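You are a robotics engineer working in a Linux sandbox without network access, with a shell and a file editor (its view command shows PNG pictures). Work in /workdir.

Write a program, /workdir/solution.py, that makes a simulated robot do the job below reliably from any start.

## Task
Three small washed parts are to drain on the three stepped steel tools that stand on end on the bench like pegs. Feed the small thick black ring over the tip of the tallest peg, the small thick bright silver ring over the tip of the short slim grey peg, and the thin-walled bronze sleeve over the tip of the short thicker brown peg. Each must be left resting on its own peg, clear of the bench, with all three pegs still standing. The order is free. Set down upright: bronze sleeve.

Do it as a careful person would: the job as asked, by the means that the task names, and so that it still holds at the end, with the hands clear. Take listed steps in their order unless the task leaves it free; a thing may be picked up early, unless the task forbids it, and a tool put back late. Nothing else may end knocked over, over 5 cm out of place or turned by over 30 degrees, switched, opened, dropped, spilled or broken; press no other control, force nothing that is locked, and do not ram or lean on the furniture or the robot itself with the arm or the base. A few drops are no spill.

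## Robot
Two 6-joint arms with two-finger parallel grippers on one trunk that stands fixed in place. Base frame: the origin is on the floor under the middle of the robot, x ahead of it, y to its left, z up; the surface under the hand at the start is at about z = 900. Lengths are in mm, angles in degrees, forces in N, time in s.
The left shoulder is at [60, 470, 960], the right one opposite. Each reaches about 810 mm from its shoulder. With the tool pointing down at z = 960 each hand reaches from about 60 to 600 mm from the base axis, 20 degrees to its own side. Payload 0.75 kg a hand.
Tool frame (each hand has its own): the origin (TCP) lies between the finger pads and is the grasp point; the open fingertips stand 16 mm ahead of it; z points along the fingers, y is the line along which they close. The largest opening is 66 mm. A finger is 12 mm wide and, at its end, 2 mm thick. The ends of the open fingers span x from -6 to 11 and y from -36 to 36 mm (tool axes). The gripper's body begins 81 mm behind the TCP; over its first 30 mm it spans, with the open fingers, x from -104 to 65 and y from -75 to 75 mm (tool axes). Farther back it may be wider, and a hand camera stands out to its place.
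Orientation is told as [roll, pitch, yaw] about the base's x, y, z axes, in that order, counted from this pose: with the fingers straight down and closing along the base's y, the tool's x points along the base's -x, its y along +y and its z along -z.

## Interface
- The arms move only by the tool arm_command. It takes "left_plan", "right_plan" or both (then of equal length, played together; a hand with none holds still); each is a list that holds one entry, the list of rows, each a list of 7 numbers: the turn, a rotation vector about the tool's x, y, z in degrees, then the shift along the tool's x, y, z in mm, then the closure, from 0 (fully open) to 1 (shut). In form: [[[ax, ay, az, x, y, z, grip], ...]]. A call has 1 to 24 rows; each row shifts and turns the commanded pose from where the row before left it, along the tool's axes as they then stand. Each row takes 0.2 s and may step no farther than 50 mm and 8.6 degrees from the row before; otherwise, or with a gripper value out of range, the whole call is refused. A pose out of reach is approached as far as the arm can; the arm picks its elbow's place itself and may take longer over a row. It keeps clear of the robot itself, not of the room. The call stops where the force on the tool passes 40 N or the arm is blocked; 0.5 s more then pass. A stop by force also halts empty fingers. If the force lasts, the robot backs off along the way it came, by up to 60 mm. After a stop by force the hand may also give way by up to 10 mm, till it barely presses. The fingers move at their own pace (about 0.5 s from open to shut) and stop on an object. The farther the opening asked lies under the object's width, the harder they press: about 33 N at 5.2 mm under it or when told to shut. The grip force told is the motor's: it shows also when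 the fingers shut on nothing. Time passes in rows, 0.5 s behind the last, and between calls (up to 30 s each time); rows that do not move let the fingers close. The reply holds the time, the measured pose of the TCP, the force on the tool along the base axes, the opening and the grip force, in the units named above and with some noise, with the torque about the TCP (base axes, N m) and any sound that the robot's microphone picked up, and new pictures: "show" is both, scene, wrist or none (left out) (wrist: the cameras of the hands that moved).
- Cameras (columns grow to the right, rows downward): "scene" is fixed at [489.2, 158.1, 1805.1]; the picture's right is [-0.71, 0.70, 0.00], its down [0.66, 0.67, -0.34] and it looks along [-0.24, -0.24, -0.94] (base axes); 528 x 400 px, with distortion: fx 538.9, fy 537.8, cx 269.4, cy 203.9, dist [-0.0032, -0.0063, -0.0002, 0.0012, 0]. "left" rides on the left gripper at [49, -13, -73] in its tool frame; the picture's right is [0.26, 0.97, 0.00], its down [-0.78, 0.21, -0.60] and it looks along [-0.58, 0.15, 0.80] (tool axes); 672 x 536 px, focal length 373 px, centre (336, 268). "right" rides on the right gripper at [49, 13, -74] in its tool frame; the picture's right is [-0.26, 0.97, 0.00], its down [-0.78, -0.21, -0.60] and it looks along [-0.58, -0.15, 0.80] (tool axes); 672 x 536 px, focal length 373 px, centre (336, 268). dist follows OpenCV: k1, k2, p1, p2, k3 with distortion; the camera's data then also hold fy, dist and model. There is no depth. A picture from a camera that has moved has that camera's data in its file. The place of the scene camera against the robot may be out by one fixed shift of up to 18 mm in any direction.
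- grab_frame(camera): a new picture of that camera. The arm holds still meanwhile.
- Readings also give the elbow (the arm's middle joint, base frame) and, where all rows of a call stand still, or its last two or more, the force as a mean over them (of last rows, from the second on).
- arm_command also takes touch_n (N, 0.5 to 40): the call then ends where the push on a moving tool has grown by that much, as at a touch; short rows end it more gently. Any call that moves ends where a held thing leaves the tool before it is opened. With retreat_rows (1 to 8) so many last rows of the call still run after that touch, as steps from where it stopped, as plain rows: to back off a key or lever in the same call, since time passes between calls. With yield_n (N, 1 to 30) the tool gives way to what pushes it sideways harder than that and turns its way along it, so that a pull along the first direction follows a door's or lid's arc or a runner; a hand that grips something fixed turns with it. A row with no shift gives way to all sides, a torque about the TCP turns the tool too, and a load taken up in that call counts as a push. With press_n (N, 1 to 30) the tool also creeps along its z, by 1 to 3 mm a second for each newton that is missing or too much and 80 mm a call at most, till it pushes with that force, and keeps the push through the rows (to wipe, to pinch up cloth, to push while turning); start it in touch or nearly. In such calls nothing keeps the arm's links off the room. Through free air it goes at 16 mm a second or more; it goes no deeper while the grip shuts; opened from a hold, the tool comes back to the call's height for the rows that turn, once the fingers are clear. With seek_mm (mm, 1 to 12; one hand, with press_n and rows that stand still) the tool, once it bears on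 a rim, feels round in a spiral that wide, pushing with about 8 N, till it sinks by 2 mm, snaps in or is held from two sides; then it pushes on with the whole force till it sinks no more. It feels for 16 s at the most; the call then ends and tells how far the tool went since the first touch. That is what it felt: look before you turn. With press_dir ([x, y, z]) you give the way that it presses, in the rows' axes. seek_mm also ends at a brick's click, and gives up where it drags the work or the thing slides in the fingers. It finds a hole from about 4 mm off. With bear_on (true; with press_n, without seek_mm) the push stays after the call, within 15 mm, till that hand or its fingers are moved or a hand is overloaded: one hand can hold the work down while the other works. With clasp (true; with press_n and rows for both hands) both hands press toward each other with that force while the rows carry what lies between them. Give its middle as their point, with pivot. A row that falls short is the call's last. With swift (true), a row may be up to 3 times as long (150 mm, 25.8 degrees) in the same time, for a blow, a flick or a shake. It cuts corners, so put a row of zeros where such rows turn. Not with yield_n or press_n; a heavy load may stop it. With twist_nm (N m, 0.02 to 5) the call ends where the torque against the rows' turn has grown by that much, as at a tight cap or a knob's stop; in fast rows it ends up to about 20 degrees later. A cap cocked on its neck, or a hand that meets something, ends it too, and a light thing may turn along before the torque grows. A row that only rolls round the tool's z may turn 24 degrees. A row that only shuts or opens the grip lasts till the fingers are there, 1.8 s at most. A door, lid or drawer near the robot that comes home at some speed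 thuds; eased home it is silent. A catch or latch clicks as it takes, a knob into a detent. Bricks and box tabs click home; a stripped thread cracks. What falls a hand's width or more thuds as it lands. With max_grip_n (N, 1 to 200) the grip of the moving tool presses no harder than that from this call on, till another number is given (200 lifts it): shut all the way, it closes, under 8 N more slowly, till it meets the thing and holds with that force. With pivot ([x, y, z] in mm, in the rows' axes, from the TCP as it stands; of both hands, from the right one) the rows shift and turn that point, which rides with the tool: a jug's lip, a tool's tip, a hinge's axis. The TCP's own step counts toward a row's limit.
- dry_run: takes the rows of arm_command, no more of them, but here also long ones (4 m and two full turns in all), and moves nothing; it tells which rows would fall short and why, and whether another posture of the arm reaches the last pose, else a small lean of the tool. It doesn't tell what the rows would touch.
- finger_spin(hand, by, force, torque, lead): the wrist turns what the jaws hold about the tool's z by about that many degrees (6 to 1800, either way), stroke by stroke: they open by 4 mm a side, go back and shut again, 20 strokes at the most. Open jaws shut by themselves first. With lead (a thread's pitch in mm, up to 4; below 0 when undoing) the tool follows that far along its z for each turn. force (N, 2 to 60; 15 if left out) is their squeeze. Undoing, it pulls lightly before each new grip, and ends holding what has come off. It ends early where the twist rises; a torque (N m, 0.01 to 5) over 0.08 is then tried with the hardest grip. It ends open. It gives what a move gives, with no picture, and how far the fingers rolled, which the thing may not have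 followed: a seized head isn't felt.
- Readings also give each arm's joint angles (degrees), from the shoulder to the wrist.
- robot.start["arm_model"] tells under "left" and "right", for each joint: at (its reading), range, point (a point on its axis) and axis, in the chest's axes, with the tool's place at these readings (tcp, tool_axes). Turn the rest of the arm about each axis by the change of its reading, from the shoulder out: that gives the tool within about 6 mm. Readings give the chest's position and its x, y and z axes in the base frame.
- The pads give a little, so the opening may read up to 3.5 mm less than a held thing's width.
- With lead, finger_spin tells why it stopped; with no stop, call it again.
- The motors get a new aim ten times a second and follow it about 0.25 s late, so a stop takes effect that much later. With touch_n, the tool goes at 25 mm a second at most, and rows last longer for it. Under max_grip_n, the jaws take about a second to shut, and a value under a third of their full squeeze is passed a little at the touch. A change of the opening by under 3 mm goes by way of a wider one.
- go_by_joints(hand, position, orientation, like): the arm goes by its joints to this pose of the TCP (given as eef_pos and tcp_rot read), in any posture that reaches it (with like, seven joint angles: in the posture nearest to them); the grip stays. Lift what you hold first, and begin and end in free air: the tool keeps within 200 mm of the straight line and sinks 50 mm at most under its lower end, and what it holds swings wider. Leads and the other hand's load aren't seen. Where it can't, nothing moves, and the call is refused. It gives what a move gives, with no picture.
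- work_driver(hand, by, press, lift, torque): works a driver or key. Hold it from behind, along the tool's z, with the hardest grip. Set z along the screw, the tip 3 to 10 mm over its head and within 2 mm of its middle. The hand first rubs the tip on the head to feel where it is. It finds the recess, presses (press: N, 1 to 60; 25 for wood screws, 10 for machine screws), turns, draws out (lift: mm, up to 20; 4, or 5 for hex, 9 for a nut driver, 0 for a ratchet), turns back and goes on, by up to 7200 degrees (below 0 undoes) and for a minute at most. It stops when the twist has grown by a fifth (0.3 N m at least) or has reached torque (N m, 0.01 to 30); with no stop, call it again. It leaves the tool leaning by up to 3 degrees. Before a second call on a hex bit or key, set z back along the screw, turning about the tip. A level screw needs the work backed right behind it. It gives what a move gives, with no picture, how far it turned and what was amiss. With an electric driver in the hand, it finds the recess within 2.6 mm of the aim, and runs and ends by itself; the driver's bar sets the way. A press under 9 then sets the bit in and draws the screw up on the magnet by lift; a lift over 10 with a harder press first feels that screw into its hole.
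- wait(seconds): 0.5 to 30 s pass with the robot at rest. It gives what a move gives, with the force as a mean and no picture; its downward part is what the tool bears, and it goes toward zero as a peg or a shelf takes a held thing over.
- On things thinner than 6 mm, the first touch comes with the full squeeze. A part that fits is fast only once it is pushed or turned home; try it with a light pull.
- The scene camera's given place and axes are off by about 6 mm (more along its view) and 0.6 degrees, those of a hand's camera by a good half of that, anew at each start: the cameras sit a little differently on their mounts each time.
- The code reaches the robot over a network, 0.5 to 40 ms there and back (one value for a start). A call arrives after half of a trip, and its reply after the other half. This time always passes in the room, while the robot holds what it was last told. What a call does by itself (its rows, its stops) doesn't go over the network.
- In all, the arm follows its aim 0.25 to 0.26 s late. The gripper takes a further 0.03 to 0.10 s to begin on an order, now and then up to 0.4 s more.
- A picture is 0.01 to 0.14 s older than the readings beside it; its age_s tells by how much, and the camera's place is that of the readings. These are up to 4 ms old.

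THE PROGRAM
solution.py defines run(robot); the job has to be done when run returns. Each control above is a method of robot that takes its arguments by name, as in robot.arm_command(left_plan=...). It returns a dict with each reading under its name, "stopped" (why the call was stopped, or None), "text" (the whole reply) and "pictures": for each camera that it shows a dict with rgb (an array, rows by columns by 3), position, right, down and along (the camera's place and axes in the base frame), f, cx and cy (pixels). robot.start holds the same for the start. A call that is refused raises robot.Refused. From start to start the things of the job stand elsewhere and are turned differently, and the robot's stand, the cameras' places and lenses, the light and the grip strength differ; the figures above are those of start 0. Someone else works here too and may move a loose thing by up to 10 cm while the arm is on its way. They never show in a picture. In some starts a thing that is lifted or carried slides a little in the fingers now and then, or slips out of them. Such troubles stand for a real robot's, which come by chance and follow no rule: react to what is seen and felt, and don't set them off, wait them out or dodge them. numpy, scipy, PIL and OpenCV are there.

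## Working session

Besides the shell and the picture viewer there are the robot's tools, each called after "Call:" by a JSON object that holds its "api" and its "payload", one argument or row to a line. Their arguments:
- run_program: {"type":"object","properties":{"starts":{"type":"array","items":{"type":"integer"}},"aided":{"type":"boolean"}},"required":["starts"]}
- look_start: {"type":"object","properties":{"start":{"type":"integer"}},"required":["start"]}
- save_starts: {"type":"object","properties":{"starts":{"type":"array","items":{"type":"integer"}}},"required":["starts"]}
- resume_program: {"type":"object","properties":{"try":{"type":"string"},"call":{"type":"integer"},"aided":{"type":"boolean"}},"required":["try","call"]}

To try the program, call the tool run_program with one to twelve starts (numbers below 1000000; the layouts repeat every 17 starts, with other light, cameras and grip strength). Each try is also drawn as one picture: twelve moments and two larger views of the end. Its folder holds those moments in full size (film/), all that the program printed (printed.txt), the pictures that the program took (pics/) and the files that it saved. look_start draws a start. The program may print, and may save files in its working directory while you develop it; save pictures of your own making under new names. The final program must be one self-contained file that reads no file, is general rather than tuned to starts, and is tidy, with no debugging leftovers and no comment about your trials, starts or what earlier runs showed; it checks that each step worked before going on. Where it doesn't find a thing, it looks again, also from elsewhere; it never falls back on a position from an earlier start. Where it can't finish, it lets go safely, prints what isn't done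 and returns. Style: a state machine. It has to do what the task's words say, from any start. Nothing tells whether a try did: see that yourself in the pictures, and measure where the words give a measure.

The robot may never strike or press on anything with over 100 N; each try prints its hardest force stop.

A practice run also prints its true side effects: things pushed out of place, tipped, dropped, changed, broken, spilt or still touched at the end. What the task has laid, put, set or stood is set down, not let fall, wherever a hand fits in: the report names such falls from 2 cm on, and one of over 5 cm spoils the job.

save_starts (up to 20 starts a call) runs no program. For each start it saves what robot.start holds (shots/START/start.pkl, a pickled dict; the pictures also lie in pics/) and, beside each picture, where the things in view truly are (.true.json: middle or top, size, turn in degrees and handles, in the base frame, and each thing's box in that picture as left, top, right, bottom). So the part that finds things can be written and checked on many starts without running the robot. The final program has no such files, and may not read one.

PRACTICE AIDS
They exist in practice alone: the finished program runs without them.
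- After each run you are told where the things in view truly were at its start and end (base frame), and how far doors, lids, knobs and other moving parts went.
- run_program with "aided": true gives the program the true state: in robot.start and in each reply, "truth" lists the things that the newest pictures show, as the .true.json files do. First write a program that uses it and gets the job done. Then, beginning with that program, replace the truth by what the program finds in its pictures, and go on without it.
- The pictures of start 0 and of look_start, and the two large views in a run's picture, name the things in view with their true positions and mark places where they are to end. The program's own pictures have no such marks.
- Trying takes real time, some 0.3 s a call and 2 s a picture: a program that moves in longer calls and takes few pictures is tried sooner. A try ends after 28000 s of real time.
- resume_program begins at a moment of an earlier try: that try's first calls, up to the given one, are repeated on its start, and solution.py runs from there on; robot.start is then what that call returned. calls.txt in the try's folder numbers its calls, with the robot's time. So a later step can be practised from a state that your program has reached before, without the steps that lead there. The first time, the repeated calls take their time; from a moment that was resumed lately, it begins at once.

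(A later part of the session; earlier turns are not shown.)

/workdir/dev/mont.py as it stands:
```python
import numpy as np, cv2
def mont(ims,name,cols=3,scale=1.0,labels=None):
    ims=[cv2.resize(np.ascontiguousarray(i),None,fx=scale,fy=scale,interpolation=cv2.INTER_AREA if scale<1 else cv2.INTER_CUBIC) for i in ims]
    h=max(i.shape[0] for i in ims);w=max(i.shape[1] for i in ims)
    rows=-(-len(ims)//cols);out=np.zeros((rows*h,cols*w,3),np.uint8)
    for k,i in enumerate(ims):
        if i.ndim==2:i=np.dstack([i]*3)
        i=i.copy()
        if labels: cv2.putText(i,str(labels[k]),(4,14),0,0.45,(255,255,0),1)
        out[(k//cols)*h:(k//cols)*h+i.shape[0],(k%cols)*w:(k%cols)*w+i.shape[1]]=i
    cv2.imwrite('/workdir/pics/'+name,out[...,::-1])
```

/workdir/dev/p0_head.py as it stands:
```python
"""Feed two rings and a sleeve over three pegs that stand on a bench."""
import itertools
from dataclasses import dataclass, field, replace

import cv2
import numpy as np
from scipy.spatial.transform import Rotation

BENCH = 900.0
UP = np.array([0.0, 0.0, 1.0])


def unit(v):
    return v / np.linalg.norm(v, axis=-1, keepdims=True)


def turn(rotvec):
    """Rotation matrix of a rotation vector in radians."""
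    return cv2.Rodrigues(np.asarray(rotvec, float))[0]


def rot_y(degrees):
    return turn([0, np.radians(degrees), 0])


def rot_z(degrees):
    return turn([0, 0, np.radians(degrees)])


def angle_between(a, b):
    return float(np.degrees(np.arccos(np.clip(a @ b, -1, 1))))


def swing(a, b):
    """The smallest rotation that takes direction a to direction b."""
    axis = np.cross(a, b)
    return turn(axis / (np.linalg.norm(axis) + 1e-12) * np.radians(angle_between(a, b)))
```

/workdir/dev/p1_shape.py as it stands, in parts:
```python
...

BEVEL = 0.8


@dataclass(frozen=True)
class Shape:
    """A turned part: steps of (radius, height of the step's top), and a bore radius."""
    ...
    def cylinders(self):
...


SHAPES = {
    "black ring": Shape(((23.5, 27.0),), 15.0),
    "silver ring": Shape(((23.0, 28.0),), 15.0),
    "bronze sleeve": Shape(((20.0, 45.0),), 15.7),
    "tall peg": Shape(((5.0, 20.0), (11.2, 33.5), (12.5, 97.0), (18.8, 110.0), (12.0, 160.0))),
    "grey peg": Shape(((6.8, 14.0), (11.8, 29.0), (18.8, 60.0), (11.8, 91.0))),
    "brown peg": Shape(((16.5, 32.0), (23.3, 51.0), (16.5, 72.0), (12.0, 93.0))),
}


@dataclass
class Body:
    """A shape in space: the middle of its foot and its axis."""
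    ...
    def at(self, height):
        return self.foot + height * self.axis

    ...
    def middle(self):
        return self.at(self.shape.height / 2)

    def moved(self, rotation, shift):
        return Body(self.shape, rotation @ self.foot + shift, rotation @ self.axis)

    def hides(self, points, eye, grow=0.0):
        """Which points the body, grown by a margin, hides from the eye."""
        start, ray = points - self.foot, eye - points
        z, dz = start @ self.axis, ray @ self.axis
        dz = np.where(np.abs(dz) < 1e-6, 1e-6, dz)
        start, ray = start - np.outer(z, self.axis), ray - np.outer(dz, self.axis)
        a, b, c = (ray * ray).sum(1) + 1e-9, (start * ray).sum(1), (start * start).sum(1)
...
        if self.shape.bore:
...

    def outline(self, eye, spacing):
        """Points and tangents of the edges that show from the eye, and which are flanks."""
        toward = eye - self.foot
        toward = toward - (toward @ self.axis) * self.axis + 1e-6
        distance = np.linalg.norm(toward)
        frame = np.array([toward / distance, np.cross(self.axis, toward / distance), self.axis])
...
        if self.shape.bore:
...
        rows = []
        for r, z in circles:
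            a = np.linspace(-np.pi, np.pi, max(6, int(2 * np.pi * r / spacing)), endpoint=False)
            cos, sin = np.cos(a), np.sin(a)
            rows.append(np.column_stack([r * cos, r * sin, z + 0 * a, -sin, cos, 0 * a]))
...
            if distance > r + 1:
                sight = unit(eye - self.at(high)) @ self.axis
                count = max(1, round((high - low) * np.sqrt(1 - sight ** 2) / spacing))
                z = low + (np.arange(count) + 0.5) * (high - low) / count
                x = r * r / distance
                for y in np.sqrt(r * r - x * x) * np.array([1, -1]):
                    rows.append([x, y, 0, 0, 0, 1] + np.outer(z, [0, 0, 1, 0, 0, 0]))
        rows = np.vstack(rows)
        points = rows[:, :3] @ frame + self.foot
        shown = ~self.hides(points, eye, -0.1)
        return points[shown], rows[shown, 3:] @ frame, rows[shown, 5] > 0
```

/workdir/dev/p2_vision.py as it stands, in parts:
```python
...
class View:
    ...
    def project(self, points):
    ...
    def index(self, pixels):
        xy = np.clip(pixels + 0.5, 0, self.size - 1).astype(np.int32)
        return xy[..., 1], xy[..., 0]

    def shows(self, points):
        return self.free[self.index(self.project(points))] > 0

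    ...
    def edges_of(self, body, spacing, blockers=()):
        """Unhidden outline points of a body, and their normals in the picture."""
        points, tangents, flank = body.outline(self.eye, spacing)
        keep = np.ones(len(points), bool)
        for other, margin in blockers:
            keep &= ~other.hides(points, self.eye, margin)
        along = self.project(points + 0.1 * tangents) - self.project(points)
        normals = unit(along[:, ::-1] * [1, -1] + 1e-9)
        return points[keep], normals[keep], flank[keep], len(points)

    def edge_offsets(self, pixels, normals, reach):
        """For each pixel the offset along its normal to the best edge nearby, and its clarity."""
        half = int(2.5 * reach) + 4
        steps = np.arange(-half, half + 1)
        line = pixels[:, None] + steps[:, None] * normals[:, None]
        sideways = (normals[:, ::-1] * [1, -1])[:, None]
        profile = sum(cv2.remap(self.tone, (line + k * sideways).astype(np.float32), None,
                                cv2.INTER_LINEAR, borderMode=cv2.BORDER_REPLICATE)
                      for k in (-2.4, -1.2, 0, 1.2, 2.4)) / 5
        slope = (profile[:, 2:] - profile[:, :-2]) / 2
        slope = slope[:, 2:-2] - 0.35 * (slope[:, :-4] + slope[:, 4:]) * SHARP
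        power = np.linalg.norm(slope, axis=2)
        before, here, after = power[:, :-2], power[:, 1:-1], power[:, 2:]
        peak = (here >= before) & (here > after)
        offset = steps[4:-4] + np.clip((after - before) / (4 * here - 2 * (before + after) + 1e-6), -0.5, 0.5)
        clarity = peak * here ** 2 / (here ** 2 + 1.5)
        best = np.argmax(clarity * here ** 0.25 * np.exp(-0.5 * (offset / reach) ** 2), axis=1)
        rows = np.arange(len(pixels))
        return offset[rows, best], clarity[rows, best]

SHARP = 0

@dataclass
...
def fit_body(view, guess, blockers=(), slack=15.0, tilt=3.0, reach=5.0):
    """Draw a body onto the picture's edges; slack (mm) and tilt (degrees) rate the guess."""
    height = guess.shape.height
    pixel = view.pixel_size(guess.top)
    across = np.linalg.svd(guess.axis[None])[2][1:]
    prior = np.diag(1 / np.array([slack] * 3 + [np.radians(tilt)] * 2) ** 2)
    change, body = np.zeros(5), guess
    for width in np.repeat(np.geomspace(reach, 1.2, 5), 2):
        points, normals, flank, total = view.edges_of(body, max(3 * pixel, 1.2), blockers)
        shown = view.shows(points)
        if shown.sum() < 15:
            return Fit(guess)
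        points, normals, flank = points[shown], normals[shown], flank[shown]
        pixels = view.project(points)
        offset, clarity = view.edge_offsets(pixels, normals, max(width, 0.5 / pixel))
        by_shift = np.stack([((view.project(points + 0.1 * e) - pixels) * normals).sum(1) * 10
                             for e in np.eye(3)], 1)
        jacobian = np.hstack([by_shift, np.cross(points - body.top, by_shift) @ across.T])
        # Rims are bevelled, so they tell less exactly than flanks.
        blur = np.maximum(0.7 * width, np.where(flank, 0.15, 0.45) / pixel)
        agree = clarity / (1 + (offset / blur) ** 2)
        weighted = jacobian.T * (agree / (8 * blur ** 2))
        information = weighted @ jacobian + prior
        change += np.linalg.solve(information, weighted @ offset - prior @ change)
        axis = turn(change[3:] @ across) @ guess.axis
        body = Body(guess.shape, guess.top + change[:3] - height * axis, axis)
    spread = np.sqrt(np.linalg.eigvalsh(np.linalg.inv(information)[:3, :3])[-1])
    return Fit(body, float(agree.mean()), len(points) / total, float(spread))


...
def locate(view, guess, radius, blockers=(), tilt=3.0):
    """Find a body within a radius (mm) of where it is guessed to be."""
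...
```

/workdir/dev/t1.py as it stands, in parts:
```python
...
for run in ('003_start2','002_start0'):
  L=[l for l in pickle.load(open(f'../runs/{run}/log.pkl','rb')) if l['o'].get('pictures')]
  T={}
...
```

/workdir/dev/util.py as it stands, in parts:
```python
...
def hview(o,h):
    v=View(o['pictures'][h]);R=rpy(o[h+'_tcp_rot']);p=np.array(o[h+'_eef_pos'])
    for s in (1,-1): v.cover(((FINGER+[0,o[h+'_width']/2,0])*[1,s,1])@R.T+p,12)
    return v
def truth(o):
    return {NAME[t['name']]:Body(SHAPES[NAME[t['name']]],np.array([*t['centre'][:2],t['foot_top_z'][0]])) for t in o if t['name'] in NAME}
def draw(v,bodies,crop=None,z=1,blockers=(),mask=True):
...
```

View /workdir/pics/m.png

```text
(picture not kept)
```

```bash
cd /workdir/dev && python3 - <<'E'
s=open('p1_shape.py').read()
s=s.replace('''        tops = [0.0] + [z for _, z in self.steps]
        return [(r, tops[i], z) for i, (r, z) in enumerate(self.steps)]
''','''        """Rows of (radius, low, high): each step's flank, then each step within its bevels."""
        radius, high = np.array(self.steps).T
        plain = np.column_stack([radius, np.r_[0, high[:-1]], high])
        return np.vstack([plain + [0, BEVEL, -BEVEL], plain - [BEVEL, 0, 0]])
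''')
s=s.replace('''@dataclass(frozen=True)
class Shape''','''BEVEL = 0.8


@dataclass(frozen=True)
class Shape''')
a=s.index('        hidden = np.zeros');b=s.index('    def outline')
s=s[:a]+'''        radius, low, high = self.shape.cylinders.T[..., None]
        t = np.clip([(low - grow - z) / dz, (high + grow - z) / dz], 0, 1)
        near = np.clip(-b / a, t.min(0), t.max(0))
        hit = (t[0] != t[1]) & ((a * near + 2 * b) * near + c < (radius + grow) ** 2)
        if self.shape.bore:
            hit &= ((a * t + 2 * b) * t + c).max(0) > (self.shape.bore + [[0], [BEVEL]] * np.ones(1) - grow) ** 2
        return hit.any(0)

'''+s[b:]
s=s.replace("""hit &= ((a * t + 2 * b) * t + c).max(0) > (self.shape.bore + [[0], [BEVEL]] * np.ones(1) - grow) ** 2""","""bore = self.shape.bore + self.shape.radius - radius
            hit &= ((a * t + 2 * b) * t + c).max(0) > (bore - grow) ** 2""")
s=s.replace('''        circles = [(r, z) for r, low, high in self.shape.cylinders for z in (low, high)]
        if self.shape.bore:
            circles += [(self.shape.bore, 0.0), (self.shape.bore, self.shape.height)]
''','''        cylinders = self.shape.cylinders
        circles = [(r, z) for r, low, high in cylinders for z in (low, high)]
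        if self.shape.bore:
            circles += [(self.shape.bore + self.shape.radius - r, z) for r, z in circles]
''')
s=s.replace('''        for r, low, high in self.shape.cylinders:
            if distance''','''        for r, low, high in cylinders[:len(self.shape.steps)]:
            if distance''')
open('p1_shape.py','w').write(s)
E
cat > t3.py <<'E'
# joint fit of profiles and per-view camera poses, things at their true places
from util import *
import util
def load(runs):
  V=[]
  for run in runs:
    L=[l for l in pickle.load(open(f'../runs/{run}/log.pkl','rb')) if l['o'].get('pictures')]
    T={}
    for l in L:T.update(truth(l['o']['truth']))
    for l in L:
      if l['hand'] not in l['o']['pictures'] or l['tag']=='other':continue
      v=hview(l['o'],l['hand']);F={}
      for n,b in T.items():
        if v.shows(v.edges_of(b,3)[0]).mean()<.45 or np.linalg.norm(b.top-v.eye)>330:continue
        f=locate(v,b,22,[(o,10) for k,o in T.items() if k!=n])
        if f.score>.55 and f.shown>.4:F[n]=f
      if F:
        n=min(F,key=lambda n:F[n].spread);R=swing(UP,F[n].body.axis)
        if len(F)>1:
            A=np.array([x for n in F for x in (T[n].foot,T[n].at(150))]);B=np.array([x for n in F for x in (F[n].body.foot,F[n].body.at(150))])
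            R=Rotation.align_vectors(B-B.mean(0),A-A.mean(0))[0].as_matrix()
        v._grain={}
        V.append(dict(v=v,T={k:T[k].foot for k in F},R=R,t=F[n].body.top-R@T[n].top,run=run,o=l['o'],hand=l['hand'],tag=l['tag']))
  return V
V=load(sys.argv[1:])
names=list(SHAPES);x0=[];ix={}
for n in names:
    s=SHAPES[n];p=list(np.ravel(s.steps))+([s.bore] if s.bore else []);ix[n]=np.arange(len(x0),len(x0)+len(p));x0+=p
x0=np.array(x0+[0.8,0,0]);x=x0.copy();NP=len(x)
def shp(n):
    p=x[ix[n]];return Shape(tuple(map(tuple,p[:len(p)//2*2].reshape(-1,2))),p[-1] if len(p)%2 else 0.)
for it,w in enumerate(np.r_[np.geomspace(5,1,10),[.8]*14]):
    util.BEVEL=x[-3];N=NP+6*len(V);H=np.eye(N)*1e-4;g=np.zeros(N);res=[]
    sig=np.r_[[.4]*(NP-3),.3,1e-6,1e-6];H[:NP,:NP]+=np.diag(1/sig**2);g[:NP]+=(x0-x)/sig**2
    for k,d in enumerate(V):
        v=d['v']
        for n,foot in d['T'].items():
            s=shp(n);b=Body(s,foot).moved(d['R'],d['t'])
            P,nr,fl,_=v.edges_of(b,1.2);m=v.shows(P);P,nr,fl=P[m],nr[m],fl[m];px=v.project(P)
            off,cl=v.edge_offsets(px,nr,max(w,1.2));res+=list(off[cl>.5])
            Js=np.stack([((v.project(P+.1*e)-px)*nr).sum(1)*10 for e in np.eye(3)],1)
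            J=np.zeros((len(P),N));J[:,NP+6*k:NP+6*k+6]=np.hstack([Js,np.cross(P-v.eye,Js)/100])
            z=(P-b.foot)@b.axis;rv=P-b.foot-np.outer(z,b.axis);r=np.linalg.norm(rv,axis=1);Jr=(Js*rv).sum(1)/r;Jz=Js@b.axis
            C=s.cylinders;ns=len(s.steps)
            for ci,(cr,lo,hi) in enumerate(C):
              for inner in ([0,1] if s.bore else [0]):
                rr=s.bore+s.radius-cr if inner else cr
                on=(abs(r-rr)<1e-4)&(z>lo-1e-4)&(z<hi+1e-4);i=ci%ns
                J[on,ix[n][-1 if inner else 2*i]]=Jr[on]
                top=on&(abs(z-hi)<1e-4);bot=on&(abs(z-lo)<1e-4)
                J[top,ix[n][2*i+1]]=Jz[top]
                if i:J[bot,ix[n][2*i-1]]=Jz[bot]
                if ci<ns:J[top,NP-3]=-Jz[top];J[bot,NP-3]=Jz[bot]
                else:J[on,NP-3]=Jr[on]*(1 if inner else -1)
            W=cl/(1+(off/(.7*w))**2)/(4*(.7*w)**2)
            H+=(J.T*W)@J;g+=(J.T*W)@off
    dx=np.linalg.solve(H,g)
    if it>2:x+=dx[:NP]
    else: dx[NP:]=np.linalg.solve(H[NP:,NP:],g[NP:])
    for k,d in enumerate(V):
        e=dx[NP+6*k:NP+6*k+6];Q=turn(e[3:]/100);d['R']=Q@d['R'];d['t']=Q@(d['t']-d['v'].eye)+d['v'].eye+e[:3]
print('med res',np.median(np.abs(res)),'bevel',x[-3]);sd=np.sqrt(np.diag(np.linalg.inv(H)))
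for n in names:print(n,x[ix[n]],sd[ix[n]].max().round(2))
E={n:[] for n in names}
for d in V:
    v=d['v']
    for n,foot in d['T'].items():
        b=Body(shp(n),foot).moved(d['R'],d['t']);f=fit_body(v,b)
        if len(d['T'])>1:E[n].append([100*(np.linalg.norm(f.body.top-v.eye)/np.linalg.norm(b.top-v.eye)-1),angle_between(f.body.axis,b.axis),f.score])
for n in names:print(n,len(E[n]),np.mean(E[n],0),np.std(E[n],0))
pickle.dump([dict(R=d['R'],t=d['t'],run=d['run'],hand=d['hand'],tag=d['tag'],n=len(d['T']),eye=d['v'].eye,o={k:w for k,w in d['o'].items() if k!='pictures'}) for d in V],open('poses.pkl','wb'))
E
time python3 t3.py 003_start2 002_start0
```

```text
med res 0.4093444049358368 bevel 0.026714541393030082
black ring [22.71 26.72 14.95] 0.09
silver ring [22.05 27.18 13.98] 0.05
bronze sleeve [19.21 44.41 15.2 ] 0.1
tall peg [  5.45  20.04  11.45  34.3   12.7   96.59  18.86 109.24  12.54 159.56] 0.18
grey peg [ 6.99 14.03 11.93 31.1  18.77 60.47 11.76 90.83] 0.11
brown peg [16.53 31.48 23.53 50.3  16.2  72.16 11.72 93.92] 0.08
black ring 2 [0.02 0.17 0.89] [0.12 0.08 0.01]
silver ring 19 [-0.25  1.16  0.79] [1.7  0.9  0.15]
bronze sleeve 14 [0.25 1.55 0.78] [1.28 0.99 0.12]
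tall peg 4 [-0.69  0.24  0.66] [0.56 0.14 0.17]
grey peg 11 [-0.02  0.59  0.76] [0.58 0.76 0.14]
brown peg 12 [-0.25  1.02  0.74] [0.41 0.5  0.02]
real	0m25.957s
user	0m39.258s
sys	0m1.150s
```

```bash
cd /workdir/dev && python3 - <<'E'
s=open('p1_shape.py').read()
a=s.index('    def outline')
s=s[:a]+'''    def outline(self, eye, spacing):
        """The edges that show from the eye: points, tangents, and half widths of the bevels."""
        toward = eye - self.foot
        toward = toward - (toward @ self.axis) * self.axis + 1e-6
        distance = np.linalg.norm(toward)
        frame = np.array([toward / distance, np.cross(self.axis, toward / distance), self.axis])
        rows, low = [], 0.0
        for radius, high in self.shape.steps:
            walls = [(radius, -BEVEL)] + ([(self.shape.bore, BEVEL)] if self.shape.bore else [])
            for (r, dr), (z, dz) in itertools.product(walls, [(low, BEVEL), (high, -BEVEL)]):
                a = np.linspace(-np.pi, np.pi, max(6, int(2 * np.pi * r / spacing)), endpoint=False)
                out = np.column_stack([np.cos(a), np.sin(a), 0 * a])
                rows.append(np.stack([r * out + (z + dz) * UP, (r + dr) * out + z * UP,
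                                      out[:, [1, 0, 2]] * [-1, 1, 0]], 1))
            if distance > radius + 1:
                sight = unit(eye - self.at(high)) @ self.axis
                count = max(1, round((high - low) * np.sqrt(1 - sight ** 2) / spacing))
                rise = np.outer(np.linspace(low + BEVEL, high - BEVEL, 2 * count + 1)[1::2], UP)
                x = radius ** 2 / distance
                for y in np.sqrt(radius ** 2 - x ** 2) * np.array([1, -1]):
                    rows.append(np.stack([rise + [x, y, 0], rise + [x, y, 0], 0 * rise + UP], 1))
            low = high
        rows = np.vstack(rows) @ frame
        ends = rows[:, :2] + self.foot
        shown = ~self.hides(ends.reshape(-1, 3), eye, -0.02).reshape(-1, 2, 1)
        ends = np.where(shown, ends, ends[:, ::-1])
        keep = shown.any((1, 2))
        return ends[keep].mean(1), rows[keep, 2], (ends[keep, 1] - ends[keep, 0]) / 2

'''
open('p1_shape.py','w').write(s)
s=open('p2_vision.py').read()
s=s.replace('''        """Unhidden outline points of a body, and their normals in the picture."""
        points, tangents, flank = body''','''        """A body's unhidden outline points, their normals and half widths in the picture."""
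        points, tangents, bevels = body''')
s=s.replace('''        along = self.project(points + 0.1 * tangents) - self.project(points)
        normals = unit(along[:, ::-1] * [1, -1] + 1e-9)
        return points[keep], normals[keep], flank[keep], len(points)''','''        pixels = self.project(points)
        normals = unit((self.project(points + 0.1 * tangents) - pixels)[:, ::-1] * [1, -1] + 1e-9)
        band = np.abs(((self.project(points + bevels) - pixels) * normals).sum(1))
        return points[keep], normals[keep], band[keep], len(points)''')
s=s.replace('points, normals, flank, total','points, normals, band, total').replace('points, normals, flank = points[shown], normals[shown], flank[shown]','points, normals, band = points[shown], normals[shown], band[shown]')
s=s.replace('''        # Rims are bevelled, so they tell less exactly than flanks.
        blur = np.maximum(0.7 * width, np.where(flank, 0.15, 0.45) / pixel)
        agree = clarity / (1 + (offset / blur) ** 2)
        weighted = jacobian.T * (agree / (8 * blur ** 2))''','''        offset -= np.clip(offset, -band, band)
        agree = clarity / (1 + (offset / (0.7 * width)) ** 2)
        weighted = jacobian.T * (agree / (4 * width ** 2 + 8 * band ** 2))''')
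s=s.replace("        slope = slope[:, 2:-2] - 0.35 * (slope[:, :-4] + slope[:, 4:]) * SHARP\n","").replace("steps[4:-4]","steps[2:-2]").replace("int(2.5 * reach) + 4","int(2.5 * reach) + 3").replace("SHARP = 0\n","")
open('p2_vision.py','w').write(s)
s=open('t3.py').read()
a=s.index('            C=s.cylinders');b=s.index('            H+=')
s=s[:a]+'''            off=off-np.clip(off,-fl,fl);lo=0
            for i,(cr,hi) in enumerate(s.steps):
              for inner in ([0,1] if s.bore else [0]):
                rr=s.bore if inner else cr
                on=(abs(r-rr)<.81)&(z>lo-1e-4)&(z<hi+1e-4)
                J[on,ix[n][-1 if inner else 2*i]]=Jr[on]
                top=on&(abs(z-hi)<.81);bot=on&(abs(z-lo)<.81)
                J[top,ix[n][2*i+1]]=Jz[top]
                if i:J[bot,ix[n][2*i-1]]=Jz[bot]
              lo=hi
            W=cl/(1+(off/(.7*w))**2)/(2*w*w+4*fl**2)
'''+s[b:]
s=s.replace("for n in names:print(n,len(E[n]),np.mean(E[n],0),np.std(E[n],0))","for n in names:print(n,len(E[n]),np.median(E[n],0),np.std(E[n],0))")
open('t3.py','w').write(s)
E
time python3 t3.py 003_start2 002_start0;  python3 t3.py 003_start2
```

```text
med res 0.5935309827327728 bevel 0.8
black ring [22.66 27.71 14.77] 0.12
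silver ring [22.7  27.69 13.94] 0.07
bronze sleeve [19.59 44.89 15.15] 0.15
tall peg [  5.41  19.91  11.41  33.85  12.7   96.48  18.86 110.05  12.61 160.18] 0.21
grey peg [ 7.04 13.53 12.02 30.12 18.88 60.82 11.83 91.22] 0.16
brown peg [16.65 31.11 23.45 51.17 16.31 73.24 11.69 94.69] 0.12
black ring 2 [-0.06  0.25  0.92] [0.01 0.01 0.02]
silver ring 19 [0.82 1.08 0.91] [1.19 0.74 0.15]
bronze sleeve 14 [0.35 1.77 0.84] [1.76 0.91 0.18]
tall peg 5 [-1.52  0.4   0.77] [1.69 0.9  0.14]
grey peg 11 [-0.19  0.59  0.83] [1.01 0.66 0.14]
brown peg 12 [-0.57  0.88  0.81] [1.05 0.51 0.03]
med res 0.5161549299955368 bevel 0.8
black ring [22.64 27.74 14.79] 0.13
silver ring [22.37 27.96 14.14] 0.09
bronze sleeve [19.17 45.22 14.82] 0.27
tall peg [  5.38  19.99  11.44  33.92  12.63  96.57  18.81 110.14  12.59 160.17] 0.24
grey peg [ 6.91 13.76 11.88 30.27 18.82 60.34 11.78 90.89] 0.16
brown peg [16.14 31.63 22.96 50.88 16.04 72.22 11.53 93.31] 0.28
black ring 2 [-0.05  0.26  0.92] [0.01 0.01 0.02]
silver ring 5 [0.57 0.61 0.78] [1.78 0.72 0.16]
bronze sleeve 2 [0.13 0.83 0.89] [0.12 0.48 0.06]
tall peg 2 [-0.13  0.17  0.84] [0.08 0.06 0.02]
grey peg 4 [0.17 0.25 0.82] [0.97 0.69 0.21]
brown peg 0 nan nan
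real	0m25.130s
user	0m37.687s
sys	0m1.078s
numpy/_core/fromnumeric.py:3860: RuntimeWarning: Mean of empty slice.
  return _methods._mean(a, axis=axis, dtype=dtype,
numpy/_core/_methods.py:144: RuntimeWarning: invalid value encountered in scalar divide
  ret = ret.dtype.type(ret / rcount)
numpy/_core/_methods.py:222: RuntimeWarning: Degrees of freedom <= 0 for slice
  ret = _var(a, axis=axis, dtype=dtype, out=out, ddof=ddof,
numpy/_core/_methods.py:180: RuntimeWarning: invalid value encountered in divide
  arrmean = um.true_divide(arrmean, div, out=arrmean,
numpy/_core/_methods.py:214: RuntimeWarning: invalid value encountered in scalar divide
  ret = ret.dtype.type(ret / rcount)
```

```bash
cd /workdir/dev && cat > p3_arm.py <<'E'

# ------------------------------------------------------------------ arms

UPPER_ARM, FOREARM, HAND, ELBOW_SET = 305.94, 300.0, 199.74, 11.31


@dataclass
class Pose:
    place: np.ndarray
    axes: np.ndarray  # the tool's x, y, z as columns

    def shifted(self, shift):
        return Pose(self.place + shift, self.axes)

    def at_height(self, z):
        return self.shifted((z - self.place[2]) * UP)

    def to_base(self, points):
        return points @ self.axes.T + self.place

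    def way_to(self, goal, step, degrees=7.0):
        """Evenly spaced poses along the straight way to the goal."""
        rotvec = Rotation.from_matrix(goal.axes @ self.axes.T).as_rotvec()
        shift = goal.place - self.place
        count = 1 + int(max(np.linalg.norm(shift) / step, np.degrees(np.linalg.norm(rotvec)) / degrees))
        return [Pose(self.place + s * shift, turn(s * rotvec) @ self.axes)
                for s in np.arange(1, count + 1) / count]


def heading(azimuth):
    return rot_z(azimuth)[:, 0]


def leaning(azimuth, lean):
    """Tool axes with the fingers leaning toward the azimuth and the camera below them."""
    return rot_z(azimuth) @ rot_y(180 - lean)


class Blocked(Exception):
    """A move was stopped before its end."""


class Arm:
    def __init__(self, robot, name):
        self.robot, self.name, self.reading = robot, name, robot.start
        self.shoulder = np.add(robot.start["arm_model"][name]["point"][1], robot.start["chest position"])
        self.inward = -np.sign(self.shoulder[1])
        self.aim = self.pose
        self.closure = 0.0

    @property
    def pose(self):
        tilt = Rotation.from_euler("xyz", self.reading[f"{self.name}_tcp_rot"], degrees=True)
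        return Pose(np.array(self.reading[f"{self.name}_eef_pos"]), tilt.as_matrix() @ rot_y(180))

    @property
    def opening(self):
        return self.reading[f"{self.name}_width"]

    def azimuth(self, point):
        x, y = (point - self.shoulder)[:2]
        return np.degrees(np.arctan2(y, x))

    def station(self, azimuth, reach, z, lean):
        """A pose in the arm's own plane; the azimuth counts toward the robot's middle."""
        azimuth *= self.inward
        return Pose(self.shoulder + reach * heading(azimuth), leaning(azimuth, lean)).at_height(z)

    def joints(self, pose):
        """Joint angles for a pose, elbow up; a pose too far off gives a straight elbow."""
        wrist = pose.place - HAND * pose.axes[:, 2]
        x, y, z = wrist - self.shoulder
        cosine = (x * x + y * y + z * z - UPPER_ARM ** 2 - FOREARM ** 2) / (2 * UPPER_ARM * FOREARM)
        bend = np.arccos(np.clip(cosine, -1, 1))
        lift = np.arctan2(np.hypot(x, y), z) - np.arctan2(np.sin(bend), UPPER_ARM / FOREARM + np.cos(bend))
        waist = self.azimuth(wrist)
        m = (rot_z(waist) @ rot_y(np.degrees(lift + bend))).T @ pose.axes
        rest = [np.arctan2(m[1, 2], m[0, 2]), np.arccos(min(m[2, 2], 1)), np.arctan2(m[2, 1], -m[2, 0])]
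        return np.r_[waist, np.degrees([lift, bend]) + [-ELBOW_SET, ELBOW_SET], np.degrees(rest)]

    def pose_of(self, q):
        upper, fore = rot_z(q[0]) @ rot_y(q[1] + ELBOW_SET), rot_z(q[0]) @ rot_y(q[1] + q[2])
        axes = fore @ rot_z(q[3]) @ rot_y(q[4]) @ rot_z(q[5])
        return Pose(self.shoulder + (UPPER_ARM * upper + FOREARM * fore + HAND * axes)[:, 2], axes)

    def follow(self, poses, **options):
        """Command the poses, one to a row."""
        for first in range(0, len(poses), 24):
            rows = []
            for pose in poses[first:first + 24]:
                rotvec = Rotation.from_matrix(self.aim.axes.T @ pose.axes).as_rotvec(degrees=True)
                shift = (pose.place - self.aim.place) @ self.aim.axes
                rows.append([*rotvec.tolist(), *shift.tolist(), self.closure])
                self.aim = pose
            self.reading = self.robot.arm_command(**{f"{self.name}_plan": [rows]}, **options)
            if self.reading["stopped"] or "out of reach" in self.reading["text"]:
                self.aim = self.pose
                raise Blocked(self.reading["stopped"] or "out of reach")

    def move(self, goal, step=30.0, **options):
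        self.follow(self.aim.way_to(goal, step), **options)

    def look(self):
        self.reading = self.robot.grab_frame(camera=self.name)
        return self.reading

E
cat > e3.py <<'E'
import pickle
def run(robot):
    log=[];fr=[]
    T={t['name']:np.array(t['centre']) for t in robot.start['truth']}
    A={h:Arm(robot,h) for h in ('left','right')}
    def shot(a,p,tag):
        q=a.joints(p);assert q[2]>22 and q[4]<125,(tag,q)
        a.follow(a.aim.way_to(p,35)+[p],show='wrist');log.append(dict(tag=tag,hand=a.name,o=a.reading))
    try:
        for a in A.values(): a.move(a.station(-10,210,1230,20))
        o=robot.grab_frame(camera='scene');log.append(dict(tag='scene',hand='scene',o=o));print(list(o),o['text'][:200])
        for a in A.values():
            for st in ((5,200,1230,12),(35,220,1230,18),(62,260,1230,22),(55,400,1200,22),(28,400,1200,22)):
                shot(a,a.station(*st),'survey')
            for n in ('dark spacer','stepped mandrel','steel spacer','puller collet','bronze bush','bush driver'):
                c=T[n]
                if c[1]*a.inward>0:continue
                az=a.azimuth(c);r=np.hypot(*(c-a.shoulder)[:2]);t=float(np.clip((r-380)/5,5,42))
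                p=Pose(c-heading(az)*(20+2*t),leaning(az,t)).at_height(1115)
                shot(a,p,n)
            q0=a.joints(a.aim);q=q0.copy()
            for k in range(14):
                q=q0+np.random.uniform(-1,1,6)*[.6,1.3,1.3,1.5,1.2,1.2]
                a.follow([a.pose_of(q)]);fr.append((a.name,k,q,a.joints(a.pose)))
            a.move(a.station(-10,210,1230,20))
    finally:
        pickle.dump(log,open('log.pkl','wb'));pickle.dump(fr,open('fr.pkl','wb'))
E
cat p0_head.py p3_arm.py e3.py > ../solution.py
```

```text
(no output)
```

Call:
{"api": "run_program", "payload": {
  "starts": [1,8,10,14],
  "aided": true
}}

```text
start 1: the program ran to its end; ended at 58 s after 49 calls; force stops 0; side effects: none; picture: runs/004_start1/film.png
truly, at the start (base frame, mm): dark spacer middle [341.0, 176.0, 913.0], turned 133.0 degrees; stepped mandrel middle [497.0, 7.0, 980.0], turned 176.0 degrees; steel spacer middle [302.0, 7.0, 914.0], turned -119.0 degrees; puller collet middle [396.0, 1.0, 945.0], turned -2.0 degrees; bronze bush middle [369.0, -175.0, 922.0], turned 170.0 degrees; bush driver middle [429.0, -103.0, 946.0], turned 123.0 degrees; red shop rag middle [396.0, 521.0, 901.0], its own corners [[298.0, 610.0, 901.0], [307.0, 428.0, 901.0], [492.0, 440.0, 902.0], [480.0, 622.0, 901.0]], 92% lying open; inspection cover middle [400.0, 310.0, 904.0], turned -90.0 degrees; gauge needle middle [652.0, 417.0, 1063.0], turned to -0.0 degrees (shut 0.0, open 270.0); oil seal middle [580.0, 530.0, 926.0], slid to 0.0 (shut 0.0, open 8.0); seal carrier middle [580.0, 530.0, 912.0], turned -90.0 degrees; pliers handle middle [541.0, -213.0, 906.0], turned to -0.0 degrees (shut 0.0, open 14.0); wire brush middle [380.0, 820.0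, 920.0], turned -90.0 degrees; gauge lifter middle [680.0, 391.0, 1011.0], slid to -0.0 (shut 0.0, open 20.0); circlip pliers middle [571.0, -231.0, 905.0], turned -90.0 degrees
truly, at the end (base frame, mm): dark spacer middle [341.0, 176.0, 913.0], turned 133.0 degrees; stepped mandrel middle [497.0, 7.0, 980.0], turned 176.0 degrees; steel spacer middle [302.0, 7.0, 914.0], turned -119.0 degrees; puller collet middle [396.0, 1.0, 945.0], turned -2.0 degrees; bronze bush middle [369.0, -175.0, 922.0], turned 170.0 degrees; bush driver middle [429.0, -103.0, 946.0], turned 123.0 degrees; inspection cover middle [400.0, 310.0, 904.0], turned -90.0 degrees; bolted input shaft middle [684.0, -585.0, 1112.0], turned to 0.0 degrees (shut 0.0, open 360.0)
truly, parts that move: gauge needle turns from 0 (shut) to 270 (open) degrees: -0 at the start, -0 to -0 on the way, -0 at the end; oil seal slides from 0 (shut) to 8 (open) mm: 0 at the start, 0 to 0 on the way, 0 at the end; pliers handle turns from 0 (shut) to 14 (open) degrees: -0 at the start, -0 to -0 on the way, -0 at the end; gauge lifter slides from 0 (shut) to 20 (open) mm: -0 at the start, -0 to -0 on the way, -0 at the end; bolted input shaft turns from 0 (shut) to 360 (open) degrees: 0 at the start, 0 to 0 on the way, 0 at the end; hosed input shaft turns from 0 (shut) to 360 (open) degrees: -0 at the start, -0 to -0 on the way, -0 at the end
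['stopped', 'text', 'taken', 'truth', 'pictures'] taken

start 8: the program ran to its end; ended at 57 s after 49 calls; force stops 0; side effects: none; picture: runs/004_start8/film.png
truly, at the start (base frame, mm): dark spacer middle [433.0, 202.0, 913.0], turned -144.0 degrees; stepped mandrel middle [309.0, 40.0, 980.0], turned 148.0 degrees; steel spacer middle [389.0, -175.0, 914.0], turned -90.0 degrees; puller collet middle [460.0, -57.0, 945.0], turned 20.0 degrees; bronze bush middle [452.0, -160.0, 922.0], turned -23.0 degrees; bush driver middle [360.0, -247.0, 946.0], turned -153.0 degrees; red shop rag middle [396.0, 571.0, 901.0], its own corners [[297.0, 660.0, 901.0], [307.0, 478.0, 901.0], [492.0, 490.0, 902.0], [480.0, 672.0, 901.0]], 92% lying open; inspection cover middle [400.0, 360.0, 904.0], turned -90.0 degrees; pliers handle middle [541.0, -162.0, 906.0], turned to -0.0 degrees (shut 0.0, open 14.0); gauge needle middle [652.0, 467.0, 1063.0], turned to -0.0 degrees (shut 0.0, open 270.0); circlip pliers middle [571.0, -181.0, 905.0], turned -90.0 degrees; oil seal middle [580.0, 580.0, 926.0], slid to 0.0 (shut 0.0, open 8.0); seal carrier middle [580.0, 580.0, 912.0], turned -90.0 degrees; gauge lifter middle [680.0, 441.0, 1011.0], slid to -0.0 (shut 0.0, open 20.0); neutral switch middle [639.0, -246.0, 910.0], turned -135.0 degrees; breather middle [642.0, -267.0, 907.0], turned 37.0 degrees
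truly, at the end (base frame, mm): dark spacer middle [433.0, 202.0, 913.0], turned -144.0 degrees; stepped mandrel middle [309.0, 40.0, 980.0], turned 148.0 degrees; steel spacer middle [389.0, -175.0, 914.0], turned -90.0 degrees; puller collet middle [460.0, -57.0, 945.0], turned 20.0 degrees; bronze bush middle [452.0, -160.0, 922.0], turned -23.0 degrees; bush driver middle [360.0, -247.0, 946.0], turned -153.0 degrees; inspection cover middle [400.0, 360.0, 904.0], turned -90.0 degrees; bolted input shaft middle [685.0, -534.0, 1112.0], turned to 0.0 degrees (shut 0.0, open 360.0)
truly, parts that move: pliers handle turns from 0 (shut) to 14 (open) degrees: -0 at the start, -0 to -0 on the way, -0 at the end; gauge needle turns from 0 (shut) to 270 (open) degrees: -0 at the start, -0 to -0 on the way, -0 at the end; oil seal slides from 0 (shut) to 8 (open) mm: 0 at the start, 0 to 0 on the way, 0 at the end; gauge lifter slides from 0 (shut) to 20 (open) mm: -0 at the start, -0 to -0 on the way, -0 at the end; bolted input shaft turns from 0 (shut) to 360 (open) degrees: 0 at the start, 0 to 0 on the way, 0 at the end
['stopped', 'text', 'taken', 'truth', 'pictures'] taken

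start 10: the program ran to its end; ended at 58 s after 49 calls; force stops 0; side effects: none; picture: runs/004_start10/film.png
truly, at the start (base frame, mm): dark spacer middle [380.0, 93.0, 913.0], turned 2.0 degrees; stepped mandrel middle [430.0, 7.0, 980.0], turned 23.0 degrees; steel spacer middle [351.0, -111.0, 914.0], turned 80.0 degrees; puller collet middle [451.0, -107.0, 945.0], turned 107.0 degrees; bronze bush middle [256.0, -182.0, 922.0], turned -41.0 degrees; bush driver middle [341.0, -187.0, 946.0], turned -24.0 degrees; red shop rag middle [346.0, 571.0, 901.0], its own corners [[247.0, 660.0, 901.0], [257.0, 478.0, 901.0], [442.0, 490.0, 902.0], [430.0, 672.0, 901.0]], 92% lying open; inspection cover middle [350.0, 360.0, 904.0], turned -90.0 degrees; gauge needle middle [602.0, 467.0, 1063.0], turned to -0.0 degrees (shut 0.0, open 270.0); pliers handle middle [491.0, -162.0, 906.0], turned to -0.0 degrees (shut 0.0, open 14.0); oil seal middle [530.0, 580.0, 926.0], slid to 0.0 (shut 0.0, open 8.0); circlip pliers middle [521.0, -181.0, 905.0], turned -90.0 degrees; seal carrier middle [530.0, 580.0, 912.0], turned -90.0 degrees; gauge lifter middle [630.0, 441.0, 1011.0], slid to -0.0 (shut 0.0, open 20.0); neutral switch middle [589.0, -246.0, 910.0], turned -135.0 degrees; breather middle [592.0, -267.0, 907.0], turned 37.0 degrees
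truly, at the end (base frame, mm): dark spacer middle [380.0, 93.0, 913.0], turned 2.0 degrees; stepped mandrel middle [430.0, 7.0, 980.0], turned 23.0 degrees; steel spacer middle [351.0, -111.0, 914.0], turned 80.0 degrees; puller collet middle [451.0, -107.0, 945.0], turned 107.0 degrees; bronze bush middle [256.0, -182.0, 922.0], turned -41.0 degrees; bush driver middle [341.0, -187.0, 946.0], turned -24.0 degrees; red shop rag middle [346.0, 571.0, 901.0], its own corners [[247.0, 660.0, 901.0], [257.0, 478.0, 901.0], [442.0, 490.0, 902.0], [430.0, 672.0, 901.0]], 92% lying open; inspection cover middle [350.0, 360.0, 904.0], turned -90.0 degrees; bolted input shaft middle [635.0, -534.0, 1112.0], turned to 0.0 degrees (shut 0.0, open 360.0); oil seal middle [530.0, 580.0, 926.0], slid to 0.0 (shut 0.0, open 8.0); seal carrier middle [530.0, 580.0, 912.0], turned -90.0 degrees; gauge lifter middle [630.0, 441.0, 1011.0], slid to -0.0 (shut 0.0, open 20.0)
truly, parts that move: gauge needle turns from 0 (shut) to 270 (open) degrees: -0 at the start, -0 to -0 on the way, -0 at the end; pliers handle turns from 0 (shut) to 14 (open) degrees: -0 at the start, -0 to -0 on the way, -0 at the end; oil seal slides from 0 (shut) to 8 (open) mm: 0 at the start, 0 to 0 on the way, 0 at the end; gauge lifter slides from 0 (shut) to 20 (open) mm: -0 at the start, -0 to -0 on the way, -0 at the end; bolted input shaft turns from 0 (shut) to 360 (open) degrees: 0 at the start, 0 to 0 on the way, 0 at the end; hosed input shaft turns from 0 (shut) to 360 (open) degrees: -0 at the start, -0 to -0 on the way, -0 at the end
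['stopped', 'text', 'taken', 'truth', 'pictures'] taken

start 14: the program ran to its end; ended at 58 s after 49 calls; force stops 0; side effects: none; picture: runs/004_start14/film.png
truly, at the start (base frame, mm): dark spacer middle [367.0, 73.0, 913.0], turned -97.0 degrees; stepped mandrel middle [303.0, 80.0, 980.0], turned 35.0 degrees; steel spacer middle [247.0, -46.0, 914.0], turned -77.0 degrees; puller collet middle [320.0, 6.0, 945.0], turned 17.0 degrees; bronze bush middle [250.0, -316.0, 922.0], turned -82.0 degrees; bush driver middle [276.0, -162.0, 946.0], turned 43.0 degrees; red shop rag middle [346.0, 521.0, 901.0], its own corners [[247.0, 610.0, 901.0], [257.0, 428.0, 901.0], [442.0, 440.0, 902.0], [430.0, 622.0, 901.0]], 92% lying open; inspection cover middle [350.0, 310.0, 904.0], turned -90.0 degrees; gauge needle middle [602.0, 417.0, 1063.0], turned to -0.0 degrees (shut 0.0, open 270.0); pliers handle middle [491.0, -212.0, 906.0], turned to -0.0 degrees (shut 0.0, open 14.0); oil seal middle [530.0, 530.0, 926.0], slid to 0.0 (shut 0.0, open 8.0); circlip pliers middle [521.0, -231.0, 905.0], turned -90.0 degrees; seal carrier middle [530.0, 530.0, 912.0], turned -90.0 degrees; gauge lifter middle [630.0, 391.0, 1011.0], slid to -0.0 (shut 0.0, open 20.0); neutral switch middle [589.0, -296.0, 910.0], turned -135.0 degrees; wire brush middle [330.0, 820.0, 920.0], turned -90.0 degrees
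truly, at the end (base frame, mm): dark spacer middle [367.0, 73.0, 913.0], turned -97.0 degrees; stepped mandrel middle [303.0, 80.0, 980.0], turned 35.0 degrees; steel spacer middle [247.0, -46.0, 914.0], turned -77.0 degrees; puller collet middle [320.0, 6.0, 945.0], turned 17.0 degrees; bronze bush middle [250.0, -316.0, 922.0], turned -82.0 degrees; bush driver middle [276.0, -162.0, 946.0], turned 43.0 degrees; red shop rag middle [346.0, 521.0, 901.0], its own corners [[247.0, 610.0, 901.0], [257.0, 428.0, 901.0], [442.0, 440.0, 902.0], [430.0, 622.0, 901.0]], 92% lying open; inspection cover middle [350.0, 310.0, 904.0], turned -90.0 degrees; bolted input shaft middle [635.0, -584.0, 1112.0], turned to 0.0 degrees (shut 0.0, open 360.0); oil seal middle [530.0, 530.0, 926.0], slid to 0.0 (shut 0.0, open 8.0); seal carrier middle [530.0, 530.0, 912.0], turned -90.0 degrees; press ram middle [680.0, 630.0, 1148.0], slid to 0.0 (shut 0.0, open 85.0); gauge lifter middle [630.0, 391.0, 1011.0], slid to -0.0 (shut 0.0, open 20.0)
truly, parts that move: gauge needle turns from 0 (shut) to 270 (open) degrees: -0 at the start, -0 to -0 on the way, -0 at the end; pliers handle turns from 0 (shut) to 14 (open) degrees: -0 at the start, -0 to -0 on the way, -0 at the end; oil seal slides from 0 (shut) to 8 (open) mm: 0 at the start, 0 to 0 on the way, 0 at the end; gauge lifter slides from 0 (shut) to 20 (open) mm: -0 at the start, -0 to -0 on the way, -0 at the end; bolted input shaft turns from 0 (shut) to 360 (open) degrees: 0 at the start, 0 to 0 on the way, 0 at the end; press ram slides from 0 (shut) to 85 (open) mm: 0 at the start, 0 to 0 on the way, 0 at the end
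['stopped', 'text', 'taken', 'truth', 'pictures'] taken
```

```bash
cd /workdir/dev && python3 - <<'E'
s=open('p1_shape.py').read()
a=s.index('SHAPES = {');b=s.index('@dataclass\nclass Body')
s=s[:a]+'''SHAPES = {
    "black ring": Shape(((22.6, 27.4),), 14.8),
    "silver ring": Shape(((22.3, 28.0),), 14.1),
    "bronze sleeve": Shape(((19.2, 45.0),), 14.9),
    "tall peg": Shape(((5.4, 20.0), (11.4, 33.9), (12.6, 96.6), (18.8, 110.1), (12.6, 160.1))),
    "grey peg": Shape(((6.9, 13.8), (11.9, 30.3), (18.8, 60.4), (11.8, 90.9))),
    "brown peg": Shape(((16.3, 31.4), (23.2, 50.9), (16.2, 72.3), (11.6, 93.3))),
}


'''+s[b:]
open('p1_shape.py','w').write(s)
s=open('t3.py').read()
s=s.replace("l['tag']=='other'","l['tag'] in('other','scene')").replace("locate(v,b,22,","locate(v,b,30,").replace("f.score>.55","f.score>.72")
# per run+hand intrinsics
s=s.replace("names=list(SHAPES)","K=sorted({(d['run'],d['hand']) for d in V});names=list(SHAPES)")
s=s.replace("N=NP+6*len(V);H=np.eye(N)*1e-4;","N=NP+6*len(V)+4*len(K);H=np.eye(N)*1e-4;NK=NP+6*len(V);H[NK:,NK:]+=np.eye(4*len(K))*float(os.environ.get('FIX',.01));")
s=s.replace("            z=(P-b.foot)","            xy=(px-v.centre)/v.focal;j=NK+4*K.index((d['run'],d['hand']));J[:,j]=(xy*nr).sum(1);J[:,j+1:j+3]=nr;J[:,j+3]=J[:,j]*(xy**2).sum(1)\n            z=(P-b.foot)")
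s=s.replace("        e=dx[NP+6*k","        j=NK+4*K.index((d['run'],d['hand']));v=d['v'];v.focal=v.focal+dx[j];v.centre=v.centre+dx[j+1:j+3];v.dist=[(v.dist or [0])[0]+dx[j+3]/373,0,0,0,0]\n        e=dx[NP+6*k")
s+="\nfor k in K:\n    v=[d['v'] for d in V if (d['run'],d['hand'])==k];print(k,len(v),v[0].focal[0].round(1),v[0].centre,round(v[0].dist[0],3))\n"
open('t3.py','w').write(s)
E
python3 -c "
from util import *
L=pickle.load(open('../runs/004_start8/log.pkl','rb'))
L=[l for l in L if l['tag']=='survey']
mont([draw(hview(l['o'],l['hand']),[]) for l in L],'m.png',5,.5,[l['hand'] for l in L])
"
time python3 t3.py 003_start2 002_start0 004_start1 004_start8 004_start10 004_start14 2>&1 | tail -30
```

```text
med res 0.32532447576522827 bevel 0.8
black ring [22.49 27.59 14.83] 0.1
silver ring [21.91 28.44 13.81] 0.06
bronze sleeve [18.9  45.33 14.79] 0.11
tall peg [  5.42  19.91  11.4   33.91  12.66  96.19  18.91 110.05  12.64 160.39] 0.12
grey peg [ 7.04 13.82 11.95 30.82 18.89 60.93 11.86 91.32] 0.12
brown peg [16.42 30.22 23.44 50.   16.36 71.94 11.77 93.39] 0.1
black ring 6 [-0.07  0.27  0.93] [0.19 0.16 0.03]
silver ring 28 [0.07 0.46 0.9 ] [0.21 0.26 0.08]
bronze sleeve 19 [0.16 0.23 0.89] [0.31 0.37 0.04]
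tall peg 15 [-0.09  0.14  0.79] [0.27 0.14 0.05]
grey peg 23 [-0.19  0.3   0.85] [0.43 0.19 0.06]
brown peg 19 [-0.28  0.34  0.81] [0.25 0.16 0.04]
('002_start0', 'right') 21 371.5 [335.47 267.1 ] 0.001
('003_start2', 'right') 14 374.4 [335.22 269.96] 0.001
('004_start1', 'left') 4 371.3 [334.1  266.28] -0.002
('004_start1', 'right') 2 368.9 [335.81 266.27] 0.004
('004_start10', 'left') 2 385.5 [337.85 265.14] 0.01
('004_start10', 'right') 4 375.0 [338.2 268. ] 0.005
('004_start14', 'left') 4 371.8 [335.26 265.59] -0.0
('004_start14', 'right') 3 382.2 [340.73 270.36] -0.01
('004_start8', 'left') 3 377.5 [333.87 280.71] -0.018
('004_start8', 'right') 5 366.6 [335.83 267.63] -0.006
real	0m48.455s
user	1m13.220s
sys	0m2.928s
```

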